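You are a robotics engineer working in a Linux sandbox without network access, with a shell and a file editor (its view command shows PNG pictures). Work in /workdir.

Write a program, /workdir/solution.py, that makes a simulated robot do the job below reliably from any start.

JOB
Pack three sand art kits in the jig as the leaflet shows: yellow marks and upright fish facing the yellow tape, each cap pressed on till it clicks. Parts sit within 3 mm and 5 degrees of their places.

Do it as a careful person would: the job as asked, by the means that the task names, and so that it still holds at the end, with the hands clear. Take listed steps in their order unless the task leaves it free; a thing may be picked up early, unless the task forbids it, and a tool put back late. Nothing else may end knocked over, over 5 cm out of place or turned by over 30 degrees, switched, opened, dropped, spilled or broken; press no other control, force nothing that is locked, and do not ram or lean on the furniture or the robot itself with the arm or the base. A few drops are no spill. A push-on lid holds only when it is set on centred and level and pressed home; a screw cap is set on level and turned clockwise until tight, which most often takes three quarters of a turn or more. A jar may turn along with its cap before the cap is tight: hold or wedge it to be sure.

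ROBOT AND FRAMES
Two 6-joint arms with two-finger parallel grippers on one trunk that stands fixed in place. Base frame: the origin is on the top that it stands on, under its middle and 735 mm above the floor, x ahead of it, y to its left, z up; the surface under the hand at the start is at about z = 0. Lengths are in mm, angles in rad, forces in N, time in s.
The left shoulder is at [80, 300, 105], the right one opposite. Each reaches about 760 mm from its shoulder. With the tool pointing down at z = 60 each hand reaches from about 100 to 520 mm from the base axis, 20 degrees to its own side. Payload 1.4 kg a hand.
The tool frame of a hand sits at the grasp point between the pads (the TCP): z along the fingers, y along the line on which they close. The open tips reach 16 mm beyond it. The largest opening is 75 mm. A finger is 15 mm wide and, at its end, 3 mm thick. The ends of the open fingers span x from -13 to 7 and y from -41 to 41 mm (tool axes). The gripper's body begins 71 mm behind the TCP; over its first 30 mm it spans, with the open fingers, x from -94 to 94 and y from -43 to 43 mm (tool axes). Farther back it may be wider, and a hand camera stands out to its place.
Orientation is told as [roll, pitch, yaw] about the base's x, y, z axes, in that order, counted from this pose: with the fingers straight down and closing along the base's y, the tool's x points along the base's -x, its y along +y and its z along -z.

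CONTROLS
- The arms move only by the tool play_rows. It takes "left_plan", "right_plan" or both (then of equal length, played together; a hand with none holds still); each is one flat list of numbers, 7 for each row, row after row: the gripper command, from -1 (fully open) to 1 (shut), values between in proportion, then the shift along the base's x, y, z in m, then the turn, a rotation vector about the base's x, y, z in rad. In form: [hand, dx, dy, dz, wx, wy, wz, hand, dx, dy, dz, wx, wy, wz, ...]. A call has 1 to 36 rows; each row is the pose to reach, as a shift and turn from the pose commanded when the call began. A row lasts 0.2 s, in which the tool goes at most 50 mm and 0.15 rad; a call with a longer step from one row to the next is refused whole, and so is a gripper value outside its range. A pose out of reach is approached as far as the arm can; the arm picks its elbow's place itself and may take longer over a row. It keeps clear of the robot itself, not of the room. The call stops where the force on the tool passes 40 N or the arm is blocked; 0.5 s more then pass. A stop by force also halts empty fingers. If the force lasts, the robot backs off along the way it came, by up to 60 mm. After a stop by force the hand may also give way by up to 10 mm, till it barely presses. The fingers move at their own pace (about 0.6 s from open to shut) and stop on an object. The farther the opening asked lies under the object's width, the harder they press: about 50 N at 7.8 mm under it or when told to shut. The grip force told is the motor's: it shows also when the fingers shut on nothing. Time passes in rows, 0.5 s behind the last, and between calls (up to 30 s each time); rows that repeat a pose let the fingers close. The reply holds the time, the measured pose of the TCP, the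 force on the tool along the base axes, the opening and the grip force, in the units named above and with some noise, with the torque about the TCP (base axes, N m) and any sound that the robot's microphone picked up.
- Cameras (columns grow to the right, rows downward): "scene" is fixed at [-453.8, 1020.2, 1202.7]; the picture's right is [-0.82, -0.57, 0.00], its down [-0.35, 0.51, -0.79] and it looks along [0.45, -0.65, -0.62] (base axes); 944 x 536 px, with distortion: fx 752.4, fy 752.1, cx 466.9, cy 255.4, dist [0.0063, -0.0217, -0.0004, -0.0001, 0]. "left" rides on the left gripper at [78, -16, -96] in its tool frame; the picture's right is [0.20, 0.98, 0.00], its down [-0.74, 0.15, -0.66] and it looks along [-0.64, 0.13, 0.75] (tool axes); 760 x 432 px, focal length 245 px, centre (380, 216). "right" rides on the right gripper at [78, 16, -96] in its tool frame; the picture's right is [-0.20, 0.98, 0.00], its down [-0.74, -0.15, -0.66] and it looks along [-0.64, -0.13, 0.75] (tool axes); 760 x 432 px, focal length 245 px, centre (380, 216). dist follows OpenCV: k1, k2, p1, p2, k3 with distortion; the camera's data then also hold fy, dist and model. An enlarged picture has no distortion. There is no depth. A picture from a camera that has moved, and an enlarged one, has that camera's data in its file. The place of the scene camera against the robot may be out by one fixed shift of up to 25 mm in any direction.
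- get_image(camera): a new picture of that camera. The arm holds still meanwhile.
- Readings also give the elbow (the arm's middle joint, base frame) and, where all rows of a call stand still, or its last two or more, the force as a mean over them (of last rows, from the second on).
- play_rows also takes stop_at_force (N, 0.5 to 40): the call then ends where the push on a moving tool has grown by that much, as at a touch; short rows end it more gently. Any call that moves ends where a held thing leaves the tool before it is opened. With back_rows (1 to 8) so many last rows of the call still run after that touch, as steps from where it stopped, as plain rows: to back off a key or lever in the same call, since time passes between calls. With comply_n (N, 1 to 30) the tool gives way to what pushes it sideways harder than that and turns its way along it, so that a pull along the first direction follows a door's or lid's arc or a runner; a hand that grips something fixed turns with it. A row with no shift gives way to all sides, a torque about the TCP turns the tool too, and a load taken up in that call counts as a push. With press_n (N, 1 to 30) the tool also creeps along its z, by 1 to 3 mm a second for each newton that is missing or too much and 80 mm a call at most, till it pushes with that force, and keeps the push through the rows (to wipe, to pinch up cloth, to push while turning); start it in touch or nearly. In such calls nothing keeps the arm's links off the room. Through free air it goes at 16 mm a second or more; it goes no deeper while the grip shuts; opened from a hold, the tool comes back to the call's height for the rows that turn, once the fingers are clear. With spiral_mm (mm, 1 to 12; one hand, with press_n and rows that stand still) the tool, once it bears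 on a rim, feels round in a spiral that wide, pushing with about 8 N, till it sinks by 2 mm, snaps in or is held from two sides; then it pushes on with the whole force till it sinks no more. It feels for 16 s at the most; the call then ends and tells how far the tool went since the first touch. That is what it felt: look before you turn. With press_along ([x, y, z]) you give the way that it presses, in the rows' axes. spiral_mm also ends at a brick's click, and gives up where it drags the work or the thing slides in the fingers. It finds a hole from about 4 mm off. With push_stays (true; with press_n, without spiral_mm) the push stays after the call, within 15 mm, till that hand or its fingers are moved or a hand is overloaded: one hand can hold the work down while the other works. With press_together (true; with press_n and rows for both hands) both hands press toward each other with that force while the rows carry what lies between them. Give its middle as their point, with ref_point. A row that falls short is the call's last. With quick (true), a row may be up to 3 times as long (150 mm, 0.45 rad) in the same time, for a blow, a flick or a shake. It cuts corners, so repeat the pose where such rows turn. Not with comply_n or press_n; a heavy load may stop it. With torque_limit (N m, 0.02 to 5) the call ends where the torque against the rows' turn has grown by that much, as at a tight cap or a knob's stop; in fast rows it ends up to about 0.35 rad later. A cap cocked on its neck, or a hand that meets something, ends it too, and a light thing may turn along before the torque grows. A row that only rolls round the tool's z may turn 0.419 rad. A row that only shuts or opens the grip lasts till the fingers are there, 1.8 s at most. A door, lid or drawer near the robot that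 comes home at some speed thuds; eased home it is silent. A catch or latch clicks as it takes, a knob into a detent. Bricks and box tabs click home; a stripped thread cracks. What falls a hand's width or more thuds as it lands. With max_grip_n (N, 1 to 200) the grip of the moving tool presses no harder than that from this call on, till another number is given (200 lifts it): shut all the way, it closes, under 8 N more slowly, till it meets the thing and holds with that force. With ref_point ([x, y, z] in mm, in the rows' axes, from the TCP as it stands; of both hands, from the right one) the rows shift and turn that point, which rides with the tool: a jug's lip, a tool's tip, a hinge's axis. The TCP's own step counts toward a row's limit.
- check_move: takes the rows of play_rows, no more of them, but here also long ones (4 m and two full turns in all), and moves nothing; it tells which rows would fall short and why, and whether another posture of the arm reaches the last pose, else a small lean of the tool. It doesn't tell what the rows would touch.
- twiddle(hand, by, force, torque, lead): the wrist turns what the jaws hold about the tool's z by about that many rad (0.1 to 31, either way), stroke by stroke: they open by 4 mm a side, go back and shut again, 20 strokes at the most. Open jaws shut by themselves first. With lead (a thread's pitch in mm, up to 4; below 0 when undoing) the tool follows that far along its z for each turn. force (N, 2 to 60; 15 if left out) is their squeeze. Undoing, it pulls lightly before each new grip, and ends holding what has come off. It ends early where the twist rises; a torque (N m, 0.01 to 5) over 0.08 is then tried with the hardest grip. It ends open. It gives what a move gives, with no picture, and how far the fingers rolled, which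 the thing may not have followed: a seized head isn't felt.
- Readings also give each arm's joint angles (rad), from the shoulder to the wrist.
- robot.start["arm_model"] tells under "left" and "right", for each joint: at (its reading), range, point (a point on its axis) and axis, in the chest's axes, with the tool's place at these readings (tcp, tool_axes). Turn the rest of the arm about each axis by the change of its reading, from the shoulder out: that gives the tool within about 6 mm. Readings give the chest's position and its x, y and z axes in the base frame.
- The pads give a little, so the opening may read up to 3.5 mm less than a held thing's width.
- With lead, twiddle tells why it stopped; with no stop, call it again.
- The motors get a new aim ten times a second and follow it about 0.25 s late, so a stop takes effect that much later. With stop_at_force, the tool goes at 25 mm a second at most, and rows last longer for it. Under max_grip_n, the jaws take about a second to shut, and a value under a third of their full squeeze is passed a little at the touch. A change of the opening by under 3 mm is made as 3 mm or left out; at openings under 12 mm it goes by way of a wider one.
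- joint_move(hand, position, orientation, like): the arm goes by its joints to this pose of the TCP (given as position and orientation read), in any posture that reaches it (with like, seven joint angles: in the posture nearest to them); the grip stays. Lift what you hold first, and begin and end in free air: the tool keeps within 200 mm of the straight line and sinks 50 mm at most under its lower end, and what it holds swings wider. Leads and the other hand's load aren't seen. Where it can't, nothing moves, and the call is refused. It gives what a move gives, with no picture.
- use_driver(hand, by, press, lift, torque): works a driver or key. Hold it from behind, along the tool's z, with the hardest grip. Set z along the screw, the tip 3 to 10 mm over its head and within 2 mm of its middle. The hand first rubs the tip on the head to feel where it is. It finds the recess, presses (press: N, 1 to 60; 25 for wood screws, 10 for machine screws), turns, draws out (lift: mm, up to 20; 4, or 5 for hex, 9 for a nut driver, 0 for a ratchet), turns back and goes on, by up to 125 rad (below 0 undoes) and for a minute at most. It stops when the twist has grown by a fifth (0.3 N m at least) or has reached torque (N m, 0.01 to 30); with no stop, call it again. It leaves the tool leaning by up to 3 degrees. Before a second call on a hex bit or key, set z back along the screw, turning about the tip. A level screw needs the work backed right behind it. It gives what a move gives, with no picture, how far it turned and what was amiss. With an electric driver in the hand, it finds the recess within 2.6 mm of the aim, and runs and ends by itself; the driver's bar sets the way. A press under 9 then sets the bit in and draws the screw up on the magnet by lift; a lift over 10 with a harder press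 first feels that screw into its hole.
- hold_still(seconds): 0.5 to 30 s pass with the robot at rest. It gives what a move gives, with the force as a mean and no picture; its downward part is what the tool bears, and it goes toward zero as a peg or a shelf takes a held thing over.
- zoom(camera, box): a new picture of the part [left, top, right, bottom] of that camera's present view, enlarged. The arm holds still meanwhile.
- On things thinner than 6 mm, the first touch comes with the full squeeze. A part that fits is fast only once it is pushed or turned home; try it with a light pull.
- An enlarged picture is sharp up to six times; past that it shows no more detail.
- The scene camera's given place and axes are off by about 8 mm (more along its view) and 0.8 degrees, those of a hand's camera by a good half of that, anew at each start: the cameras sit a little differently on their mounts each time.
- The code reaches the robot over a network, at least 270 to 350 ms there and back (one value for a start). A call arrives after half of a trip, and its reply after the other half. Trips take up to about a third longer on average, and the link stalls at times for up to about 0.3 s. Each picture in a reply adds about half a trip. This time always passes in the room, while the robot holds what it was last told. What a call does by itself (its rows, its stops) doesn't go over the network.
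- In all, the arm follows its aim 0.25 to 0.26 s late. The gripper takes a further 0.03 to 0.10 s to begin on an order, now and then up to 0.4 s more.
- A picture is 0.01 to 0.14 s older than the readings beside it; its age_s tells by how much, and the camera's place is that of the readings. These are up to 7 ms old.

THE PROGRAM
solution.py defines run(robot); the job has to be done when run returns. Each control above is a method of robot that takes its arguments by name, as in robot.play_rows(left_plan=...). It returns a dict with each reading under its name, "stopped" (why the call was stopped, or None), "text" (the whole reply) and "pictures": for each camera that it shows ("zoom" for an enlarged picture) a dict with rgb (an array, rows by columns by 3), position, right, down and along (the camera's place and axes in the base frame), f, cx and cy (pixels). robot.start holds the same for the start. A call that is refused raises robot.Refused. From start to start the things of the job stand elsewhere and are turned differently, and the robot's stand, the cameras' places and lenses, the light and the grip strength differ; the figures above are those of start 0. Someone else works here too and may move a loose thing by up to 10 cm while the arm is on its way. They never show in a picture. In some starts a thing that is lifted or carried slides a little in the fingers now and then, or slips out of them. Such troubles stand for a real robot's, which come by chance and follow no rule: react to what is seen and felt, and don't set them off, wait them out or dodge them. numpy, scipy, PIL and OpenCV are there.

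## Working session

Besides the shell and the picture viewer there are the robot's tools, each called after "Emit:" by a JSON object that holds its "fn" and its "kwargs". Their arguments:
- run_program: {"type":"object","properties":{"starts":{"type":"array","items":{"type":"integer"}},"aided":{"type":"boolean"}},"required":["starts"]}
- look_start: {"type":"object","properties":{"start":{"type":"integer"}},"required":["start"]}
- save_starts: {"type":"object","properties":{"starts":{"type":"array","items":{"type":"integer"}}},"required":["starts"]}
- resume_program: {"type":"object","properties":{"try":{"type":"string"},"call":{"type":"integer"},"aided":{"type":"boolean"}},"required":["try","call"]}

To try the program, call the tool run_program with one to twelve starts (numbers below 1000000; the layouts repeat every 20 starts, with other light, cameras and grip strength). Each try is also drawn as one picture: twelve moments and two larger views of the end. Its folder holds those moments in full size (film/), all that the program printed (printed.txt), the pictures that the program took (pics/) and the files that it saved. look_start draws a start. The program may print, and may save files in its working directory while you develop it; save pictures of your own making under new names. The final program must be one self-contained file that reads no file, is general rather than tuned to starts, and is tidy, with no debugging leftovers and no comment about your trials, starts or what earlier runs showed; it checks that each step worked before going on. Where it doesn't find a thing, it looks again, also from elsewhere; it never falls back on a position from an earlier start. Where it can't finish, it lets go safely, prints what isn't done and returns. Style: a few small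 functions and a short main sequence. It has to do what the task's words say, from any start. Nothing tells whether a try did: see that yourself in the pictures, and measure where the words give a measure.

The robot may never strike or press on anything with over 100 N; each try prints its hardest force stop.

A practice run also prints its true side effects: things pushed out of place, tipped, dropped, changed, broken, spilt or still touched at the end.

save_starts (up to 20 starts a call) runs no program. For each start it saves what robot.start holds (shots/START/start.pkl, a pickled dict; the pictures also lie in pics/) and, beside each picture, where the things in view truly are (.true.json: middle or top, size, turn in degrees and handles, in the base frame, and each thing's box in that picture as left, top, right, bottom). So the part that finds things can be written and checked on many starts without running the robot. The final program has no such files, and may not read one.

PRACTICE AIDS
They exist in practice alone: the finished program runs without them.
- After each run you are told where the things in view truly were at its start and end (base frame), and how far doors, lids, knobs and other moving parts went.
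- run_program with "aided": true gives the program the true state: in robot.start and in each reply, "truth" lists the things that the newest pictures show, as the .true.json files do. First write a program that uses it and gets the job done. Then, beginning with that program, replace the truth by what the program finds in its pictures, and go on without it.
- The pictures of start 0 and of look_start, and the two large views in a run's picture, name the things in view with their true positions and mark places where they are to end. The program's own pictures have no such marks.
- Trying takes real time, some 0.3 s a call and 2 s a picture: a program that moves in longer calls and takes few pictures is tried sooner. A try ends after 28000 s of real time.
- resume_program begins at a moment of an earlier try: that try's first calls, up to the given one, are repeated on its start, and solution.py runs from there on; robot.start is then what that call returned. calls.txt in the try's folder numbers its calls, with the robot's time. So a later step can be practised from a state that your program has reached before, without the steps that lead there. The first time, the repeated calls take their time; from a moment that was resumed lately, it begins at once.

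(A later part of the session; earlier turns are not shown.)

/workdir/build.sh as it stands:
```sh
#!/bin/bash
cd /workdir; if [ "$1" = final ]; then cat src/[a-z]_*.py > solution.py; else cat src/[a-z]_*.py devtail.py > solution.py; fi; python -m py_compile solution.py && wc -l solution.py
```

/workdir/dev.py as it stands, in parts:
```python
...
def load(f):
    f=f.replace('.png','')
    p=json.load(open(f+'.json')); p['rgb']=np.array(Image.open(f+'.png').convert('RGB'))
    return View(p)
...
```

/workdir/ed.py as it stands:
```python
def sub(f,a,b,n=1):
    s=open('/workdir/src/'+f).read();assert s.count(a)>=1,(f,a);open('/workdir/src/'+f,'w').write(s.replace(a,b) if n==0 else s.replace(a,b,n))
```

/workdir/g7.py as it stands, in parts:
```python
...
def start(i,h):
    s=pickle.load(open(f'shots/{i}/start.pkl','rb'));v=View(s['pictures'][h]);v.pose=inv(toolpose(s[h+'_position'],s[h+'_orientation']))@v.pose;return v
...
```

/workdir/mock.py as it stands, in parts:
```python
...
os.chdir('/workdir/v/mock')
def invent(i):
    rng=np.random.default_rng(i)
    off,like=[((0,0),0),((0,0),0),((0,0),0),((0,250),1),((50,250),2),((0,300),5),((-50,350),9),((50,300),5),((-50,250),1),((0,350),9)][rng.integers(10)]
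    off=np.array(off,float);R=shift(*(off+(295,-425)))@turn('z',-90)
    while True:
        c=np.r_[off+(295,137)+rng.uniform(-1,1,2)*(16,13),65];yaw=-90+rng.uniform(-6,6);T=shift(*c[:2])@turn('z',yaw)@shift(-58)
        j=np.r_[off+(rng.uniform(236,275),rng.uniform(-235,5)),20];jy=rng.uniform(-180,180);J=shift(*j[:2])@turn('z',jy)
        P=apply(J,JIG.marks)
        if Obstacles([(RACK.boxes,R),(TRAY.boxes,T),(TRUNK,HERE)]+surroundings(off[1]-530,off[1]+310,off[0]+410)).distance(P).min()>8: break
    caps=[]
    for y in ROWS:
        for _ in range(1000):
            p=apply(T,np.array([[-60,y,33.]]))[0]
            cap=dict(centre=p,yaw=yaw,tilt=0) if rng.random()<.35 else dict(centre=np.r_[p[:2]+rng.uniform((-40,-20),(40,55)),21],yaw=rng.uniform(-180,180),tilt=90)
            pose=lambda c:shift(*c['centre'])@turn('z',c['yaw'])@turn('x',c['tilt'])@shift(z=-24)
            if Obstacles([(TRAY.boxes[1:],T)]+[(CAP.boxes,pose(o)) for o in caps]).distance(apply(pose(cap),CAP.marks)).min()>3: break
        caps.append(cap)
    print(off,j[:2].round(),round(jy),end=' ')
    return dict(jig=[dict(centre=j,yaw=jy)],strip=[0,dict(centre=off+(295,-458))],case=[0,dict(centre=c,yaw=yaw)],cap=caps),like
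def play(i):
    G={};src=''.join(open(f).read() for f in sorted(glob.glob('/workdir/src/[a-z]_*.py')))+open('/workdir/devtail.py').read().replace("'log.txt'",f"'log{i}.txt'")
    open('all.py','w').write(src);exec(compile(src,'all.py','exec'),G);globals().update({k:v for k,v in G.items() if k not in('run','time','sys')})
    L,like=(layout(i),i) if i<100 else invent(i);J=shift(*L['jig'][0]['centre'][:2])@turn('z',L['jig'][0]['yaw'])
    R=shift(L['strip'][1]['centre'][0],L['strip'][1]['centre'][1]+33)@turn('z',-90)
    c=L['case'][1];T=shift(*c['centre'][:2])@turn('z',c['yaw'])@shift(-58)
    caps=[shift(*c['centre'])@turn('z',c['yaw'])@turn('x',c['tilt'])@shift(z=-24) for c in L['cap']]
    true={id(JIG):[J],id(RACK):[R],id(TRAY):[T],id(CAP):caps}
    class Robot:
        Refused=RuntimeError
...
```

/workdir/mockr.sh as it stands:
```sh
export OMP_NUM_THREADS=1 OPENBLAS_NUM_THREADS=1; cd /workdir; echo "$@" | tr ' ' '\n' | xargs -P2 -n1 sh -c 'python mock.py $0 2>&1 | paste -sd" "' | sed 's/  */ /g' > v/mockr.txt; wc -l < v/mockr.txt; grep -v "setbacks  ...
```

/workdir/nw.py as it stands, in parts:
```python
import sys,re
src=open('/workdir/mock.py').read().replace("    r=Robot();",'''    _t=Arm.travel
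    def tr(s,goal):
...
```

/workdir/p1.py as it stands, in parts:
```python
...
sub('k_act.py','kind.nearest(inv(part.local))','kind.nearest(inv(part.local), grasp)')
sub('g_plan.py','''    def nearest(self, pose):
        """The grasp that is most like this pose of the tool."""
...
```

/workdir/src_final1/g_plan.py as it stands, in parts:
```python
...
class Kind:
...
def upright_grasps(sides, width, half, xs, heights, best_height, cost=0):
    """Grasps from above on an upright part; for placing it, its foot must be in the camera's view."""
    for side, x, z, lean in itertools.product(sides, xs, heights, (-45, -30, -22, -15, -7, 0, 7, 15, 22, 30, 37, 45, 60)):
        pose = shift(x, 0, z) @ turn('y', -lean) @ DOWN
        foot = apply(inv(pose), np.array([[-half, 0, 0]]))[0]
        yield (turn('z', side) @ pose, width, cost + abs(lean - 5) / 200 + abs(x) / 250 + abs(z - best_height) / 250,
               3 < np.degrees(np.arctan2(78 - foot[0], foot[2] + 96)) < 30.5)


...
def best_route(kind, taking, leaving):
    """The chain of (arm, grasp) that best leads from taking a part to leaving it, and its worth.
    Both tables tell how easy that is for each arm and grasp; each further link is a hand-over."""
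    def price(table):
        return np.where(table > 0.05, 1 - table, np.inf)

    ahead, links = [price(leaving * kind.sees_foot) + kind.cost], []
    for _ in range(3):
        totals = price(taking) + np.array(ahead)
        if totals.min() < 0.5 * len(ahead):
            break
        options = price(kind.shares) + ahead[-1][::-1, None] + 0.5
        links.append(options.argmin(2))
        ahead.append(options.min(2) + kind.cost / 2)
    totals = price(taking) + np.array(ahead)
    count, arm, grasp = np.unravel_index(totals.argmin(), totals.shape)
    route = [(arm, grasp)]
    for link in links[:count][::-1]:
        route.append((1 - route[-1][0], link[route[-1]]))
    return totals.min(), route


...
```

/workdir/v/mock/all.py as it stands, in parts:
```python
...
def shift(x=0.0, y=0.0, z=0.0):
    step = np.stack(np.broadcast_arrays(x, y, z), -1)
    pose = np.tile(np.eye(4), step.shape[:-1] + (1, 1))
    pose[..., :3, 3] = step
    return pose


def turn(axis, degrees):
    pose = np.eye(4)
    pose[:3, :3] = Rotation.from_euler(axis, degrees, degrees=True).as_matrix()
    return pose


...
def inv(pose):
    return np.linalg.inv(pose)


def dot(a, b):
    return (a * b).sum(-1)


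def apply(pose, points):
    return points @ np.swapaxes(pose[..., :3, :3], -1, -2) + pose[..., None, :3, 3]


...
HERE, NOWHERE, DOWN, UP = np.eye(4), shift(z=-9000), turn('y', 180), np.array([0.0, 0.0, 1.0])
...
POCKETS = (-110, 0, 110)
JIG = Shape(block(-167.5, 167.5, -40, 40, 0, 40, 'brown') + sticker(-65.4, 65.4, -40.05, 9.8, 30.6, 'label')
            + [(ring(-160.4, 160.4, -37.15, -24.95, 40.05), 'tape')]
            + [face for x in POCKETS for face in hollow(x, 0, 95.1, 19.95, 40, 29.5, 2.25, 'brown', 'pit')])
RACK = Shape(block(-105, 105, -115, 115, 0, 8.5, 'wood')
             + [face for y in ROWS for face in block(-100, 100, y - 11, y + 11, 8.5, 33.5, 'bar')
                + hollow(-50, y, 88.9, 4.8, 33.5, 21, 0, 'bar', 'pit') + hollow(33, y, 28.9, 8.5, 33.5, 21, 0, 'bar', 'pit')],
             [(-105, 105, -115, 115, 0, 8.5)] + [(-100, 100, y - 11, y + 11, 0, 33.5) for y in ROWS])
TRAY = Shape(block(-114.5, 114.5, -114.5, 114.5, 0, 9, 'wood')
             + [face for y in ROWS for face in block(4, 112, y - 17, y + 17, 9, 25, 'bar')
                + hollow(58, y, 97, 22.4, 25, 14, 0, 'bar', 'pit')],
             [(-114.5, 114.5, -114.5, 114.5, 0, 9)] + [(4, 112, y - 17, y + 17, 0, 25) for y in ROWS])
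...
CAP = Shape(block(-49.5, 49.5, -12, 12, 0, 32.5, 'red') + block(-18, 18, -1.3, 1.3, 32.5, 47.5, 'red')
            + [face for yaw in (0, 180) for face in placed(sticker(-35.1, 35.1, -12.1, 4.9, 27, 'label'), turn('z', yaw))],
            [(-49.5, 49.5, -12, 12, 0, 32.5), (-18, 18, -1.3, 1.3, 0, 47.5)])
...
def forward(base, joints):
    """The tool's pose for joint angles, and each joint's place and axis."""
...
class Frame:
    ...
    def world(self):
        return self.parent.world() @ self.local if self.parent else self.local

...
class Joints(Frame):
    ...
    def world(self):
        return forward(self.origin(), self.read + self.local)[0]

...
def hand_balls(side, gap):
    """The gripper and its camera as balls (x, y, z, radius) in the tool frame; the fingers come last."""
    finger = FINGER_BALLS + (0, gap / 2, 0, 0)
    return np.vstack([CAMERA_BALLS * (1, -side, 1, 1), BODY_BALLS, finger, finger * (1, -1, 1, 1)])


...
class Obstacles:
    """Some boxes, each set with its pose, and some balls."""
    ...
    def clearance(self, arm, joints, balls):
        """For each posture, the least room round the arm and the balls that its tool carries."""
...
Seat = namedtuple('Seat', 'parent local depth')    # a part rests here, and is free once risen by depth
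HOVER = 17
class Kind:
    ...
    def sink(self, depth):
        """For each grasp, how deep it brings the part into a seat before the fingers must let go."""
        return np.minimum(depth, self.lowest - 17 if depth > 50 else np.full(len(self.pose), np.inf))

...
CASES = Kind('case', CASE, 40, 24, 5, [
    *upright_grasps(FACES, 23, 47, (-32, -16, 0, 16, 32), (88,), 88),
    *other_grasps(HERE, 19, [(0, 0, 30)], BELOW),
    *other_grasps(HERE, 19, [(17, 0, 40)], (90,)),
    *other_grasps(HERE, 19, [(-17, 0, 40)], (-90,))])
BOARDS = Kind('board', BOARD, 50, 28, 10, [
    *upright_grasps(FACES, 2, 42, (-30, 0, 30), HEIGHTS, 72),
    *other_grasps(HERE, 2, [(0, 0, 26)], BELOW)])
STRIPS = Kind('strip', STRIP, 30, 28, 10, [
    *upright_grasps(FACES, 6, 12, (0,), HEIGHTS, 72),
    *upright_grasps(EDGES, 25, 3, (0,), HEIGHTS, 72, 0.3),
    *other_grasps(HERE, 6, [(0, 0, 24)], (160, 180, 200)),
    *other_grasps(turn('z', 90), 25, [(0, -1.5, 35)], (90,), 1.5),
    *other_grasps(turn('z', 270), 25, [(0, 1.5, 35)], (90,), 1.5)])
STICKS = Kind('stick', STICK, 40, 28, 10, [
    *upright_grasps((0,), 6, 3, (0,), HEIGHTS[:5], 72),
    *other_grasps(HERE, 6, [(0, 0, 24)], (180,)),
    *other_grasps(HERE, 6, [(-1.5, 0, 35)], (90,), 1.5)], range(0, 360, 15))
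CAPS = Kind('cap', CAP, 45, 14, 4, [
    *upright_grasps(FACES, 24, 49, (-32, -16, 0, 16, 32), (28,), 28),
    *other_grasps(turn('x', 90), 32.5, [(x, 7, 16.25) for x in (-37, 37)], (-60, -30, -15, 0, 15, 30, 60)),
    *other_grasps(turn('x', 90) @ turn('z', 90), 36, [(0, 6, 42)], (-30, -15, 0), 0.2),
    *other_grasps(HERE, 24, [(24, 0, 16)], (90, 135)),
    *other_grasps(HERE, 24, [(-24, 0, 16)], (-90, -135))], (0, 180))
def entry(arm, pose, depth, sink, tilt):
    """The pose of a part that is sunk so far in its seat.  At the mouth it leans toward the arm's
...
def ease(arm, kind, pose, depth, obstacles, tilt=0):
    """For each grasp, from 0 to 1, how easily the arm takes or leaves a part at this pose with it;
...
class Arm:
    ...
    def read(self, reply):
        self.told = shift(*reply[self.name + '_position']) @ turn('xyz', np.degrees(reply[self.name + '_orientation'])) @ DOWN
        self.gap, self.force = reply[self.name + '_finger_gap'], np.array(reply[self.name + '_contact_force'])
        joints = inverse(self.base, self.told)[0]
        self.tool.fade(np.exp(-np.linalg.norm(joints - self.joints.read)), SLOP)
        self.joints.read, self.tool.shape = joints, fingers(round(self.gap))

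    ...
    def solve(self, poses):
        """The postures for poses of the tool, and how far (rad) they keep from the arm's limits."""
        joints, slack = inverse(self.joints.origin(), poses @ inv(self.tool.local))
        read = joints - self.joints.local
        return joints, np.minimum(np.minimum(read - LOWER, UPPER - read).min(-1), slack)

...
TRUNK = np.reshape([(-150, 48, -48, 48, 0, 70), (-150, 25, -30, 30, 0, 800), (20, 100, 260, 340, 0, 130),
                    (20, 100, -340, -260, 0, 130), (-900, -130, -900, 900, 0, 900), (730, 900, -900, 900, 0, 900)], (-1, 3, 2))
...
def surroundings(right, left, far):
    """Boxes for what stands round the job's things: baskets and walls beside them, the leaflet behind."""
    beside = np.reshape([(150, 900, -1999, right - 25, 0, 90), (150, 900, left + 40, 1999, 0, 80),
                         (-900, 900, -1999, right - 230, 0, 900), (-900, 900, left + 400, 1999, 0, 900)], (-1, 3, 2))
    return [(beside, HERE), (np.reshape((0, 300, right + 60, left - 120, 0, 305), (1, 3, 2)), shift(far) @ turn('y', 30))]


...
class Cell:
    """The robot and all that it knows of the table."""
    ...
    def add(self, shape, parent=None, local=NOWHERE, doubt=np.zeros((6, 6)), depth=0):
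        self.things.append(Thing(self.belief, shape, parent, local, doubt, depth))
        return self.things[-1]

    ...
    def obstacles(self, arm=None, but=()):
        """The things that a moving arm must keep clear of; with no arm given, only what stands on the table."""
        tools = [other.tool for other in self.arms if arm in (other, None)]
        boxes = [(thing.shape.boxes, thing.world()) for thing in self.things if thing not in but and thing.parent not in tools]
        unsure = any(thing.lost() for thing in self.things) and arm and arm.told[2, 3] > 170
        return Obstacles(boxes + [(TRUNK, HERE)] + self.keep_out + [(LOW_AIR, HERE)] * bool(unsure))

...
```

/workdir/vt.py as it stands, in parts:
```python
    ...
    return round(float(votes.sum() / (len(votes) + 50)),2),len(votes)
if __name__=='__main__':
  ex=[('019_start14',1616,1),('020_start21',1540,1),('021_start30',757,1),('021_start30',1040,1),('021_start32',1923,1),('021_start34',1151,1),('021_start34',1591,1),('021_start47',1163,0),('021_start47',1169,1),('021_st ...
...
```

```bash
cat /tmp/bash_jobs.1000/bede3c2c534d/stdout | tail -n +2
```

```text
[ 0. 250.] [237. 128.] -56 120: t=1030 pics 250 handovers 1 setbacks {'no free way': 5} done 15
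[-50. 250.] [202. 151.] -85 146: t=1198 pics 284 handovers 6 setbacks {'no free way': 3} done 15
[ 0. 250.] [255. 117.] 67 149: t=1282 pics 283 handovers 7 setbacks {'no free way': 1} done 15
[ 50. 300.] [289. 249.] 137 151: Gave up: no board can be brought to its place. Not packed: 1 x board, 3 x strip, 3 x stick, 3 x cap. t=982 pics 164 handovers 4 setbacks {'no board can be brought to its place': 13} done 5
[-50. 350.] [195. 257.] -82 152: Gave up: no board can be brought to its place. Not packed: 1 x board, 3 x strip, 3 x stick, 3 x cap. t=947 pics 146 handovers 2 setbacks {'no board can be brought to its place': 13} done 5
[-50. 350.] [209. 211.] 103 153: Gave up: no strip can be brought to its place. Not packed: 1 x strip, 3 x stick, 3 x cap. t=1473 pics 254 handovers 10 setbacks {'no strip can be brought to its place': 13} done 8
[ 0. 250.] [249. 133.] 56 154: t=1360 pics 288 handovers 8 setbacks {'the hands have no place to meet': 1} done 15
[ 0. 350.] [251. 216.] -125 156: t=1213 pics 271 handovers 6 setbacks {'the hands have no place to meet': 2} done 15
[ 0. 350.] [260. 221.] -48 161: Gave up: no board can be brought to its place. Not packed: 1 x board, 3 x strip, 3 x stick, 3 x cap. t=972 pics 158 handovers 4 setbacks {'no board can be brought to its place': 13} done 5
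[ 0. 300.] [262. 194.] -58 162: Gave up: no strip can be brought to its place. Not packed: 1 x strip, 3 x stick, 3 x cap. t=1085 pics 188 handovers 2 setbacks {'no strip can be brought to its place': 13} done 8
[ 50. 300.] [315. 160.] 97 167: t=1814 pics 376 handovers 15 setbacks {'the hands have no place to meet': 1} done 15
[ 50. 300.] [305. 173.] -81 175: t=1059 pics 256 handovers 3 setbacks {'the hands have no place to meet': 1} done 15
[ 0. 300.] [264. 204.] -55 178: Gave up: no board can be brought to its place. Not packed: 1 x board, 3 x strip, 3 x stick, 3 x cap. t=848 pics 134 handovers 0 setbacks {'no board can be brought to its place': 13} done 5
[-50. 350.] [187. 221.] -142 177: t=1211 pics 280 handovers 6 setbacks {'no free way': 7} done 15
[-50. 350.] [221. 246.] 96 181: Gave up: no board can be brought to its place. Not packed: 1 x board, 3 x strip, 3 x stick, 3 x cap. t=1072 pics 162 handovers 4 setbacks {'no board can be brought to its place': 13} done 5
[ 50. 300.] [310. 207.] 70 182: t=1315 pics 286 handovers 8 setbacks {'the hands have no place to meet': 1} done 15
[ 0. 350.] [251. 254.] 78 183: Gave up: no cap can be brought to its place. Not packed: 1 x cap. t=1834 pics 355 handovers 11 setbacks {'the hands have no place to meet': 2, 'no cap can be brought to its place': 11} done 14
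[0. 0.] [ 242. -127.] -36 186: t=1072 pics 247 handovers 1 setbacks {'no free way': 1} done 15
[ 0. 300.] [244. 165.] -92 187: t=1193 pics 271 handovers 5 setbacks {'no free way': 2} done 15
[-50. 350.] [194. 211.] -75 193: Gave up: no case can be brought to its place. Not packed: 1 x case, 3 x board, 3 x strip, 3 x stick, 3 x cap. t=817 pics 105 handovers 2 setbacks {'no case can be brought to its place': 13} done 2
[-50. 250.] [210. 137.] 60 192: t=1373 pics 301 handovers 10 setbacks {'no free way': 1} done 15
[ 0. 350.] [270. 239.] 119 194: Gave up: no board can be brought to its place. Not packed: 1 x board, 3 x strip, 3 x stick, 3 x cap. t=1036 pics 170 handovers 4 setbacks {'no board can be brought to its place': 13} done 5
```

```bash
cd /workdir; cat > feas.py <<'E'
"""which seats have no grasp, on invented layouts (no motion)"""
import sys,glob,pickle,re,os
import numpy as np
src=''.join(open(f).read() for f in sorted(glob.glob('/workdir/src/[a-z]_*.py')))
for p in os.environ.get('PATCH','').split(';;'):
    if p: a,b=p.split('=>');assert a in src,a;src=src.replace(a,b)
exec(src)
np.set_printoptions(precision=2,suppress=True,linewidth=200)
m=open('/workdir/mock.py').read();exec(m[m.index('def invent'):m.index('def play(i)')].replace('print(','(lambda *a,**k:0)('))
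class R: start=pickle.load(open('/workdir/shots/0/start.pkl','rb'))
CONT={BOARDS: ((0, 5.6, 2), 106), STRIPS: ((-22, -2.73, 2), 106), STICKS: ((28.05, -2.71, 2), 106),CAPS: ((0, 0, 93.6), 14.4)}
def scene(i):
    L,_=invent(i);c=Cell(R);Z=np.zeros((6,6))
    J=shift(*L['jig'][0]['centre'][:2])@turn('z',L['jig'][0]['yaw']);Rk=shift(L['strip'][1]['centre'][0],L['strip'][1]['centre'][1]+33)@turn('z',-90)
    k=L['case'][1];T=shift(*k['centre'][:2])@turn('z',k['yaw'])@shift(-58)
    jig,rack,tray=[c.add(s,None,p) for s,p in((JIG,J),(RACK,Rk),(TRAY,T))]
    marks=np.concatenate([apply(t.world(),t.shape.marks) for t in(rack,tray)])
    c.keep_out=surroundings(marks[:,1].min(),marks[:,1].max(),apply(Rk,RACK.marks)[:,0].max())
    return c,jig,rack,tray
def seats(i):
    """yields kind, pose, depth, obstacles with the other seats of that kind filled"""
    c,jig,rack,tray=scene(i);cases=[]
    for kind in(CASES,*CONT):
        S=[Seat(jig,shift(x,0,10.5),29.5) for x in POCKETS] if kind is CASES else [Seat(k,shift(*CONT[kind][0]),CONT[kind][1]) for k in cases]
        P=[c.add(kind.shape,s.parent,s.local) for s in S]
        if kind is CASES: cases=P
        for s,p in zip(S,P): yield c,kind,s.parent.world()@s.local,s.depth,c.obstacles(but=[p])
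if __name__=='__main__':
  bad=0
  for i in map(int,sys.argv[1:]):
    out=[]
    for c,kind,pose,depth,ob in seats(i):
        if min(np.linalg.norm(pose[:2,3]-(60,s)) for s in(300,-300))>230: continue
        e=np.array([ease(a,kind,pose,depth,ob,kind.tilt)[0] for a in c.arms])
        if (e*kind.sees_foot).max()<=.05: out.append(f"{kind.name}@{pose[0,3]:.0f},{pose[1,3]:.0f} d{min(np.linalg.norm(pose[:2,3]-(60,s)) for s in(300,-300)):.0f} any={e.max(1)}")
    if out: bad+=1;print(i,round(np.degrees(np.arctan2(pose[1,0],pose[0,0]))),*out,flush=True)
  print('bad',bad)
E
export OMP_NUM_THREADS=1 OPENBLAS_NUM_THREADS=1; time python feas.py 110 136 151 152 153 161 162 178 181 183 193 194
```

```text
110 -57 strip@174,274 d117 any=[0. 0.]
136 35 board@147,235 d109 any=[0. 0.] cap@150,230 d114 any=[0. 1.]
151 137 board@205,321 d146 any=[0.43 0.  ]
152 -82 board@186,367 d142 any=[0.35 0.  ] cap@180,366 d137 any=[0.08 0.  ]
153 103 strip@192,298 d132 any=[0. 0.] cap@184,318 d125 any=[0. 0.]
161 -48 board@190,307 d130 any=[0.19 0.  ] strip@169,317 d110 any=[0.   0.02] cap@186,303 d126 any=[0.48 0.  ]
162 -58 strip@190,304 d130 any=[0. 0.]
178 -55 board@206,297 d146 any=[0.39 0.  ] strip@186,310 d127 any=[0. 0.]
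181 96 board@204,354 d153 any=[0.35 0.  ] cap@209,355 d159 any=[0.16 0.  ]
193 -75 case@164,317 d106 any=[0.1 0. ] strip@156,337 d103 any=[0. 0.] cap@164,317 d106 any=[0. 0.]
194 119 board@213,333 d156 any=[0.22 0.  ] cap@218,335 d162 any=[0.22 0.  ]
bad 11
real	0m2.346s
user	0m2.245s
sys	0m0.101s
```

```bash
cd /workdir; cat > feas2.py <<'E'
from feas import *
for i in map(int,sys.argv[1:]):
  for c,kind,pose,depth,ob in seats(i):
    if kind is not STRIPS or np.linalg.norm(pose[:2,3]-(60,300))>140: continue
    arm=c.arms[0];sink=kind.sink(depth);print(i,pose[:2,3],round(np.degrees(np.arctan2(pose[1,0],pose[0,0]))))
    low,mid,high=[entry(arm,pose[None,None],depth,d,kind.tilt)[0]@kind.pose for d in(sink,np.minimum(sink,22),-HOVER)]
    j,m=arm.solve(np.stack([low,shift(z=10)@low,high,mid]))
    room=ob.clearance(arm,j[:3].reshape(-1,6),hand_balls(1,34)).reshape(3,-1)
    none=Obstacles([(TRUNK[-1:],HERE)]).clearance(arm,j[:3].reshape(-1,6),hand_balls(1,34)).reshape(3,-1)
    ahead=(lambda p:dot(p[...,4,:]-p[...,0,:],p[...,1,:]-p[...,0,:])/20)(forward(arm.base,j)[1])
    sc=np.minimum(m.min(0)/.12,room.min(0)/30)-9*(sink<18)
    for g in np.argsort(-sc)[:2]: print('  ',g,kind.width[g],kind.pose[g][2,3],kind.pose[g][:3,2],kind.sees_foot[g],'m',m[:,g],'room',room[:,g].round(),'self',none[:,g].round(),'ahead',ahead[:3,g].round(),j[2,g])
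E
python feas2.py 110 153 161 162 178 193
```

```text
110 [173.93 274.44] -57
   19 6 60.0 [ 0.12  0.   -0.99] True m [ 0.06  0.03 -0.05  0.05] room [ 11.  14. -14.] self [37. 41. 44.] ahead [125. 125.  92.] [-0.4  -0.68  1.97  1.58 -0.04  0.59]
   6 6 52.0 [ 0.12  0.   -0.99] True m [ 0.07  0.04 -0.02  0.07] room [  7.   8. -15.] self [36. 40. 42.] ahead [120. 120.  93.] [-0.4  -0.69  2.01  1.55 -0.04  0.59]
153 [191.62 297.51] 103
   239 25 52.0 [-0. -0. -1.] True m [ 0.08  0.04 -0.02  0.08] room [ 6. 16. 14.] self [29. 32. 34.] ahead [160. 160. 133.] [ 0.06 -0.53  1.94  1.55 -0.01 -0.17]
   279 25 76.0 [-0.   -0.12 -0.99] True m [ 0.11  0.07 -0.04  0.05] room [  7.  17. -11.] self [30. 33. 40.] ahead [150. 150. 108.] [ 0.03 -0.6   1.87  1.58  0.01 -0.2 ]
161 [169.09 317.27] -48
   161 25 52.0 [ 0.  0. -1.] True m [ 0.03 -0.01 -0.07  0.03] room [ 7. 16.  3.] self [38. 43. 46.] ahead [135. 135. 109.] [ 0.38 -0.61  1.98  1.61 -0.04 -0.36]
   5 6 52.0 [ 0.  0. -1.] True m [ 0.01 -0.03 -0.09  0.01] room [ 11.  12. -12.] self [34. 38. 45.] ahead [126. 126. 100.] [-0.22 -0.64  2.    1.62  0.06  0.62]
162 [189.69 304.25] -58
   161 25 52.0 [ 0.  0. -1.] True m [ 0.07  0.03 -0.03  0.07] room [ 7. 16. 12.] self [47. 50. 51.] ahead [155. 155. 128.] [ 0.21 -0.54  1.95  1.56 -0.03 -0.36]
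   5 6 52.0 [ 0.  0. -1.] True m [ 0.05  0.01 -0.05  0.05] room [11. 19.  5.] self [51. 55. 60.] ahead [143. 143. 117.] [-0.3  -0.59  1.98  1.58  0.06  0.72]
178 [186.13 309.99] -55
   161 25 52.0 [ 0.  0. -1.] True m [ 0.06  0.02 -0.03  0.06] room [ 7. 16. 11.] self [46. 49. 50.] ahead [152. 152. 125.] [ 0.26 -0.55  1.96  1.57 -0.03 -0.36]
   5 6 52.0 [ 0.  0. -1.] True m [ 0.04  0.   -0.05  0.04] room [11. 19.  1.] self [48. 52. 57.] ahead [140. 140. 114.] [-0.26 -0.59  1.98  1.59  0.06  0.7 ]
193 [155.94 337.43] -75
   161 25 52.0 [ 0.  0. -1.] True m [ 0.02 -0.01 -0.08  0.02] room [ 4.  8. -3.] self [ 4.  8. 13.] ahead [133. 133. 105.] [ 0.33 -0.62  1.98  1.61  0.01  0.06]
   188 25 68.0 [ 0.    0.12 -0.99] True m [ 0.06  0.02 -0.08  0.02] room [  3.   7. -24.] self [ 3.  7. 17.] ahead [120. 120.  82.] [ 0.34 -0.7   1.93  1.62 -0.    0.07]
```

```bash
cd /workdir; export OMP_NUM_THREADS=1 OPENBLAS_NUM_THREADS=1; sed -i 's/if (e\*kind.sees_foot).max()<=.05/if e.max()<=.05/' feas.py; S="110 136 151 152 153 161 162 178 181 183 193 194"; for P in "" "37, 45, 60)=>37, 45, 52, 60)" "STRIP, 30, 28, 10=>STRIP, 30, 28, 15" "STRIP, 30, 28, 10=>STRIP, 30, 16, 15" "(-45, -30, -22=>(-60, -45, -37, -30, -22" "HOVER = 17=>HOVER = 12" "(52, 60, 68=>(46, 52, 60, 68"; do echo "== $P"; PATCH="$P" python feas.py $S | sed 's/ any=[^]]*]//g' | paste -sd'|'; done
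```

```text
== 
110 -57 strip@174,274 d117|136 35 board@147,235 d109|153 103 strip@192,298 d132 cap@184,318 d125|161 -48 strip@169,317 d110|162 -58 strip@190,304 d130|178 -55 strip@186,310 d127|193 -75 strip@156,337 d103 cap@164,317 d106|bad 7
== 37, 45, 60)=>37, 45, 52, 60)
153 103 strip@192,298 d132 cap@184,318 d125|161 -48 strip@169,317 d110|162 -58 strip@190,304 d130|178 -55 strip@186,310 d127|193 -75 strip@156,337 d103 cap@164,317 d106|bad 5
== STRIP, 30, 28, 10=>STRIP, 30, 28, 15
136 35 board@147,235 d109|153 103 cap@184,318 d125|161 -48 strip@169,317 d110|162 -58 strip@190,304 d130|178 -55 strip@186,310 d127|193 -75 strip@156,337 d103 cap@164,317 d106|bad 6
== STRIP, 30, 28, 10=>STRIP, 30, 16, 15
136 35 board@147,235 d109|153 103 cap@184,318 d125|161 -48 strip@169,317 d110|162 -58 strip@190,304 d130|178 -55 strip@186,310 d127|193 -75 strip@156,337 d103 cap@164,317 d106|bad 6
== (-45, -30, -22=>(-60, -45, -37, -30, -22
110 -57 strip@174,274 d117|136 35 board@147,235 d109|153 103 strip@192,298 d132 cap@184,318 d125|161 -48 strip@169,317 d110|162 -58 strip@190,304 d130|178 -55 strip@186,310 d127|193 -75 strip@156,337 d103 cap@164,317 d106|bad 7
== HOVER = 17=>HOVER = 12
110 -57 strip@174,274 d117|136 35 board@147,235 d109|153 103 strip@192,298 d132 cap@184,318 d125|161 -48 strip@169,317 d110|162 -58 strip@190,304 d130|178 -55 strip@186,310 d127|193 -75 strip@156,337 d103 cap@164,317 d106|bad 7
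== (52, 60, 68=>(46, 52, 60, 68
110 -57 strip@174,274 d117|136 35 board@147,235 d109|153 103 strip@192,298 d132 cap@184,318 d125|161 -48 strip@169,317 d110|162 -58 strip@190,304 d130|178 -55 strip@186,310 d127|193 -75 strip@156,337 d103 cap@164,317 d106|bad 7
```

```bash
cd /workdir; python - <<'E'
from ed import sub
sub('g_plan.py','37, 45, 60)','37, 45, 52, 60)')
sub('g_plan.py','[price(leaving * kind.sees_foot) + kind.cost], []','[price(leaving) + kind.cost + 5 * ~kind.sees_foot], []')
sub('g_plan.py',"for placing it, its foot must be in the camera's view.","for placing it, its foot should be in the camera's view.")
E
bash mockr.sh 110 136 151 152 181 183 194 0 1 2 3 4 5 6 7 8 9 10 11 12 13 14 15 16 17 18 19
```

```text
27
[ 0. 300.] [249. 166.] -57 110: t=1133 pics 274 handovers 5 setbacks {'no free way': 5} done 15
all.py:961: UserWarning: Gimbal lock detected. Setting third angle to zero since it is not possible to uniquely determine all angles. reply = self.cell.robot.play_rows(**{self.name + '_plan': plan.ravel().tolist()}, **options) [ 0. 350.] [241. 292.] 35 136: t=
[ 50. 300.] [289. 249.] 137 151: t=1671 pics 364 handovers 17 setbacks {'the hands have no place to meet': 1} done 15
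[ 0. 350.] [251. 254.] 78 183: Gave up: no cap can be brought to its place. Not packed: 1 x cap. t=1834 pics 355 handovers 11 setbacks {'the hands have no place to meet': 2, 'no cap can be brought to its place': 11} done 14
5: t=1149 pics 271 handovers 5 setbacks {'no free way': 2} done 15
6: t=1316 pics 280 handovers 7 setbacks {'the hands have no place to meet': 1} done 15
9: t=1213 pics 280 handovers 7 setbacks {'the hands have no place to meet': 1} done 15
```

```bash
cd /workdir; grep "136:" v/mockr.txt | cut -c230-; export OMP_NUM_THREADS=1 OPENBLAS_NUM_THREADS=1; python nr.py 183 | cut -c1-200; grep "^>>\|^!!" v/mock/log183.txt | tail -22 | cut -c1-70
```

```text
0. 350.] [241. 292.] 35 136: t=1391 pics 306 handovers 11 setbacks {'no free way': 5, 'the hands have no place to meet': 2} done 15
[  0. 350.] [251. 254.] 78 183: seat [250.81 253.93 104.1 ]
left best 0.3450271321302675 sees 0.062035146906310366 no obstacles 0.3450271321302675 0.062035146906310366
   61 0.3450271321302675 0.3450271321302675 False 24.0 [32.  0. 28.] [ 0.  0. -1.]
   131 0.3450271321302675 0.3450271321302675 False 24.0 [-32.   0.  28.] [-0.  0. -1.]
   130 0.3434909468156907 0.3434909468156907 False 24.0 [-32.   0.  28.] [ 0.12 -0.   -0.99]
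   60 0.3434909468156907 0.3434909468156907 False 24.0 [32.  0. 28.] [-0.12  0.   -0.99]
   59 0.10063600126500132 0.10063600126500132 False 24.0 [32.  0. 28.] [-0.26  0.   -0.97]
   129 0.10063600126499761 0.10063600126499761 False 24.0 [-32.   0.  28.] [ 0.26 -0.   -0.97]
   margin [ 0.09 -0.02] [[ 0.31 -0.01  2.16  1.44 -0.67 -0.88]
 [ 0.33 -0.07  2.09  1.55 -0.69 -0.85]] [-32.   0.  28.] [-0.71  0.   -0.71] 24.0
right best 1.0 sees 1.0 no obstacles 1.0 1.0
   12 0.0 1.0 True 24.0 [-32.   0.  28.] [ 0.79  0.   -0.62]
   13 0.0 1.0 True 24.0 [-32.   0.  28.] [ 0.87  0.   -0.5 ]
   10 1.0 1.0 True 24.0 [-32.   0.  28.] [ 0.6  0.  -0.8]
   11 0.0 1.0 True 24.0 [-32.   0.  28.] [ 0.71  0.   -0.71]
   27 0.0 1.0 True 24.0 [-16.   0.  28.] [ 0.87  0.   -0.5 ]
   25 0.0 1.0 True 24.0 [-16.   0.  28.] [ 0.71  0.   -0.71]
   margin [-1.17 -1.17] [[ 1.26  1.34  0.24  2.32 -0.07 -0.07]
 [ 1.26  1.29  0.24  2.33 -0.07 -0.07]] [-32.   0.  28.] [-0.71  0.   -0.71] 24.0
parts [(array([446.21, 567.1 ,  21.  ]), [np.float64(0.0), np.float64(0.0)])]
>> take  left stick STICK[ 375. -160.   12.] 38 
>> put left stick 38
>> take_stock  cap
>> take  left cap CAP[239. 667.  21.] 163 
>> hand_over  left right 8
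>> take  right cap CAP[326.  -5. 166.] 8 
>> put right cap 8
>> press  cap CAP[228. 146. 104.]
>> take  left cap CAP[369. 656.  21.] 163 
>> hand_over  left right 10
!! SETBACK the hands have no place to meet
>> take_stock  cap
>> hand_over  left right 177
!! SETBACK the hands have no place to meet
>> take_stock  cap
>> hand_over  left right 179
>> take  right cap CAP[315.  63. 251.] 179 
>> hand_over  right left 51
>> take  left cap CAP[405. -52. 476.] 51 
>> put left cap 51
>> press  cap CAP[274. 361. 104.]
!! SETBACK no cap can be brought to its place
```

```bash
cd /workdir; cat > feas3.py <<'E'
from feas import *
bad=0
for i in range(int(sys.argv[1]),int(sys.argv[2])):
    c,jig,rack,tray=scene(i);L,_=invent(i)
    caps=[c.add(CAP,None,shift(*k['centre'])@turn('z',k['yaw'])@turn('x',k['tilt'])@shift(z=-24),depth=10) for k in L['cap']]
    for _ in range(3):
        for p in list(caps):
            if max(ease(a,CAPS,p.world(),10,c.obstacles(but=[p]))[0].max() for a in c.arms[:1])>.05: caps.remove(p);c.things.remove(p)
    for p in caps:
        bad+=1;a=c.arms[0];f=lambda things:round(ease(a,CAPS,p.world(),10,Obstacles(things))[0].max(),2)
        loc=inv(tray.world())@p.world()@shift(z=24)
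        print(i,p.world()[:2,3].round(),'tray frame',loc[:2,3].round(),round(np.degrees(np.arctan2(loc[1,0],loc[0,0]))),'free',f([(TRUNK,HERE)]),'tray',f([(TRAY.boxes,tray.world())]),'beside',f(c.keep_out[:1]),'leaflet',f(c.keep_out[1:]),'jig',f([(JIG.boxes,jig.world())]))
print(bad)
E
export OMP_NUM_THREADS=1 OPENBLAS_NUM_THREADS=1; time python feas3.py 100 400
```

```text
183 [446. 567.] tray frame [-47. 120.] -66 free 1.0 tray 1.0 beside 1.0 leaflet 0.26 jig 1.0
1
real	0m21.463s
user	0m20.881s
sys	0m0.335s
```

```bash
cd /workdir; ./build.sh final; diff solution.py sol_final1.py | grep -c '^[<>]'; cp solution.py sol_final2.py
```

```text
1757 solution.py
56
```

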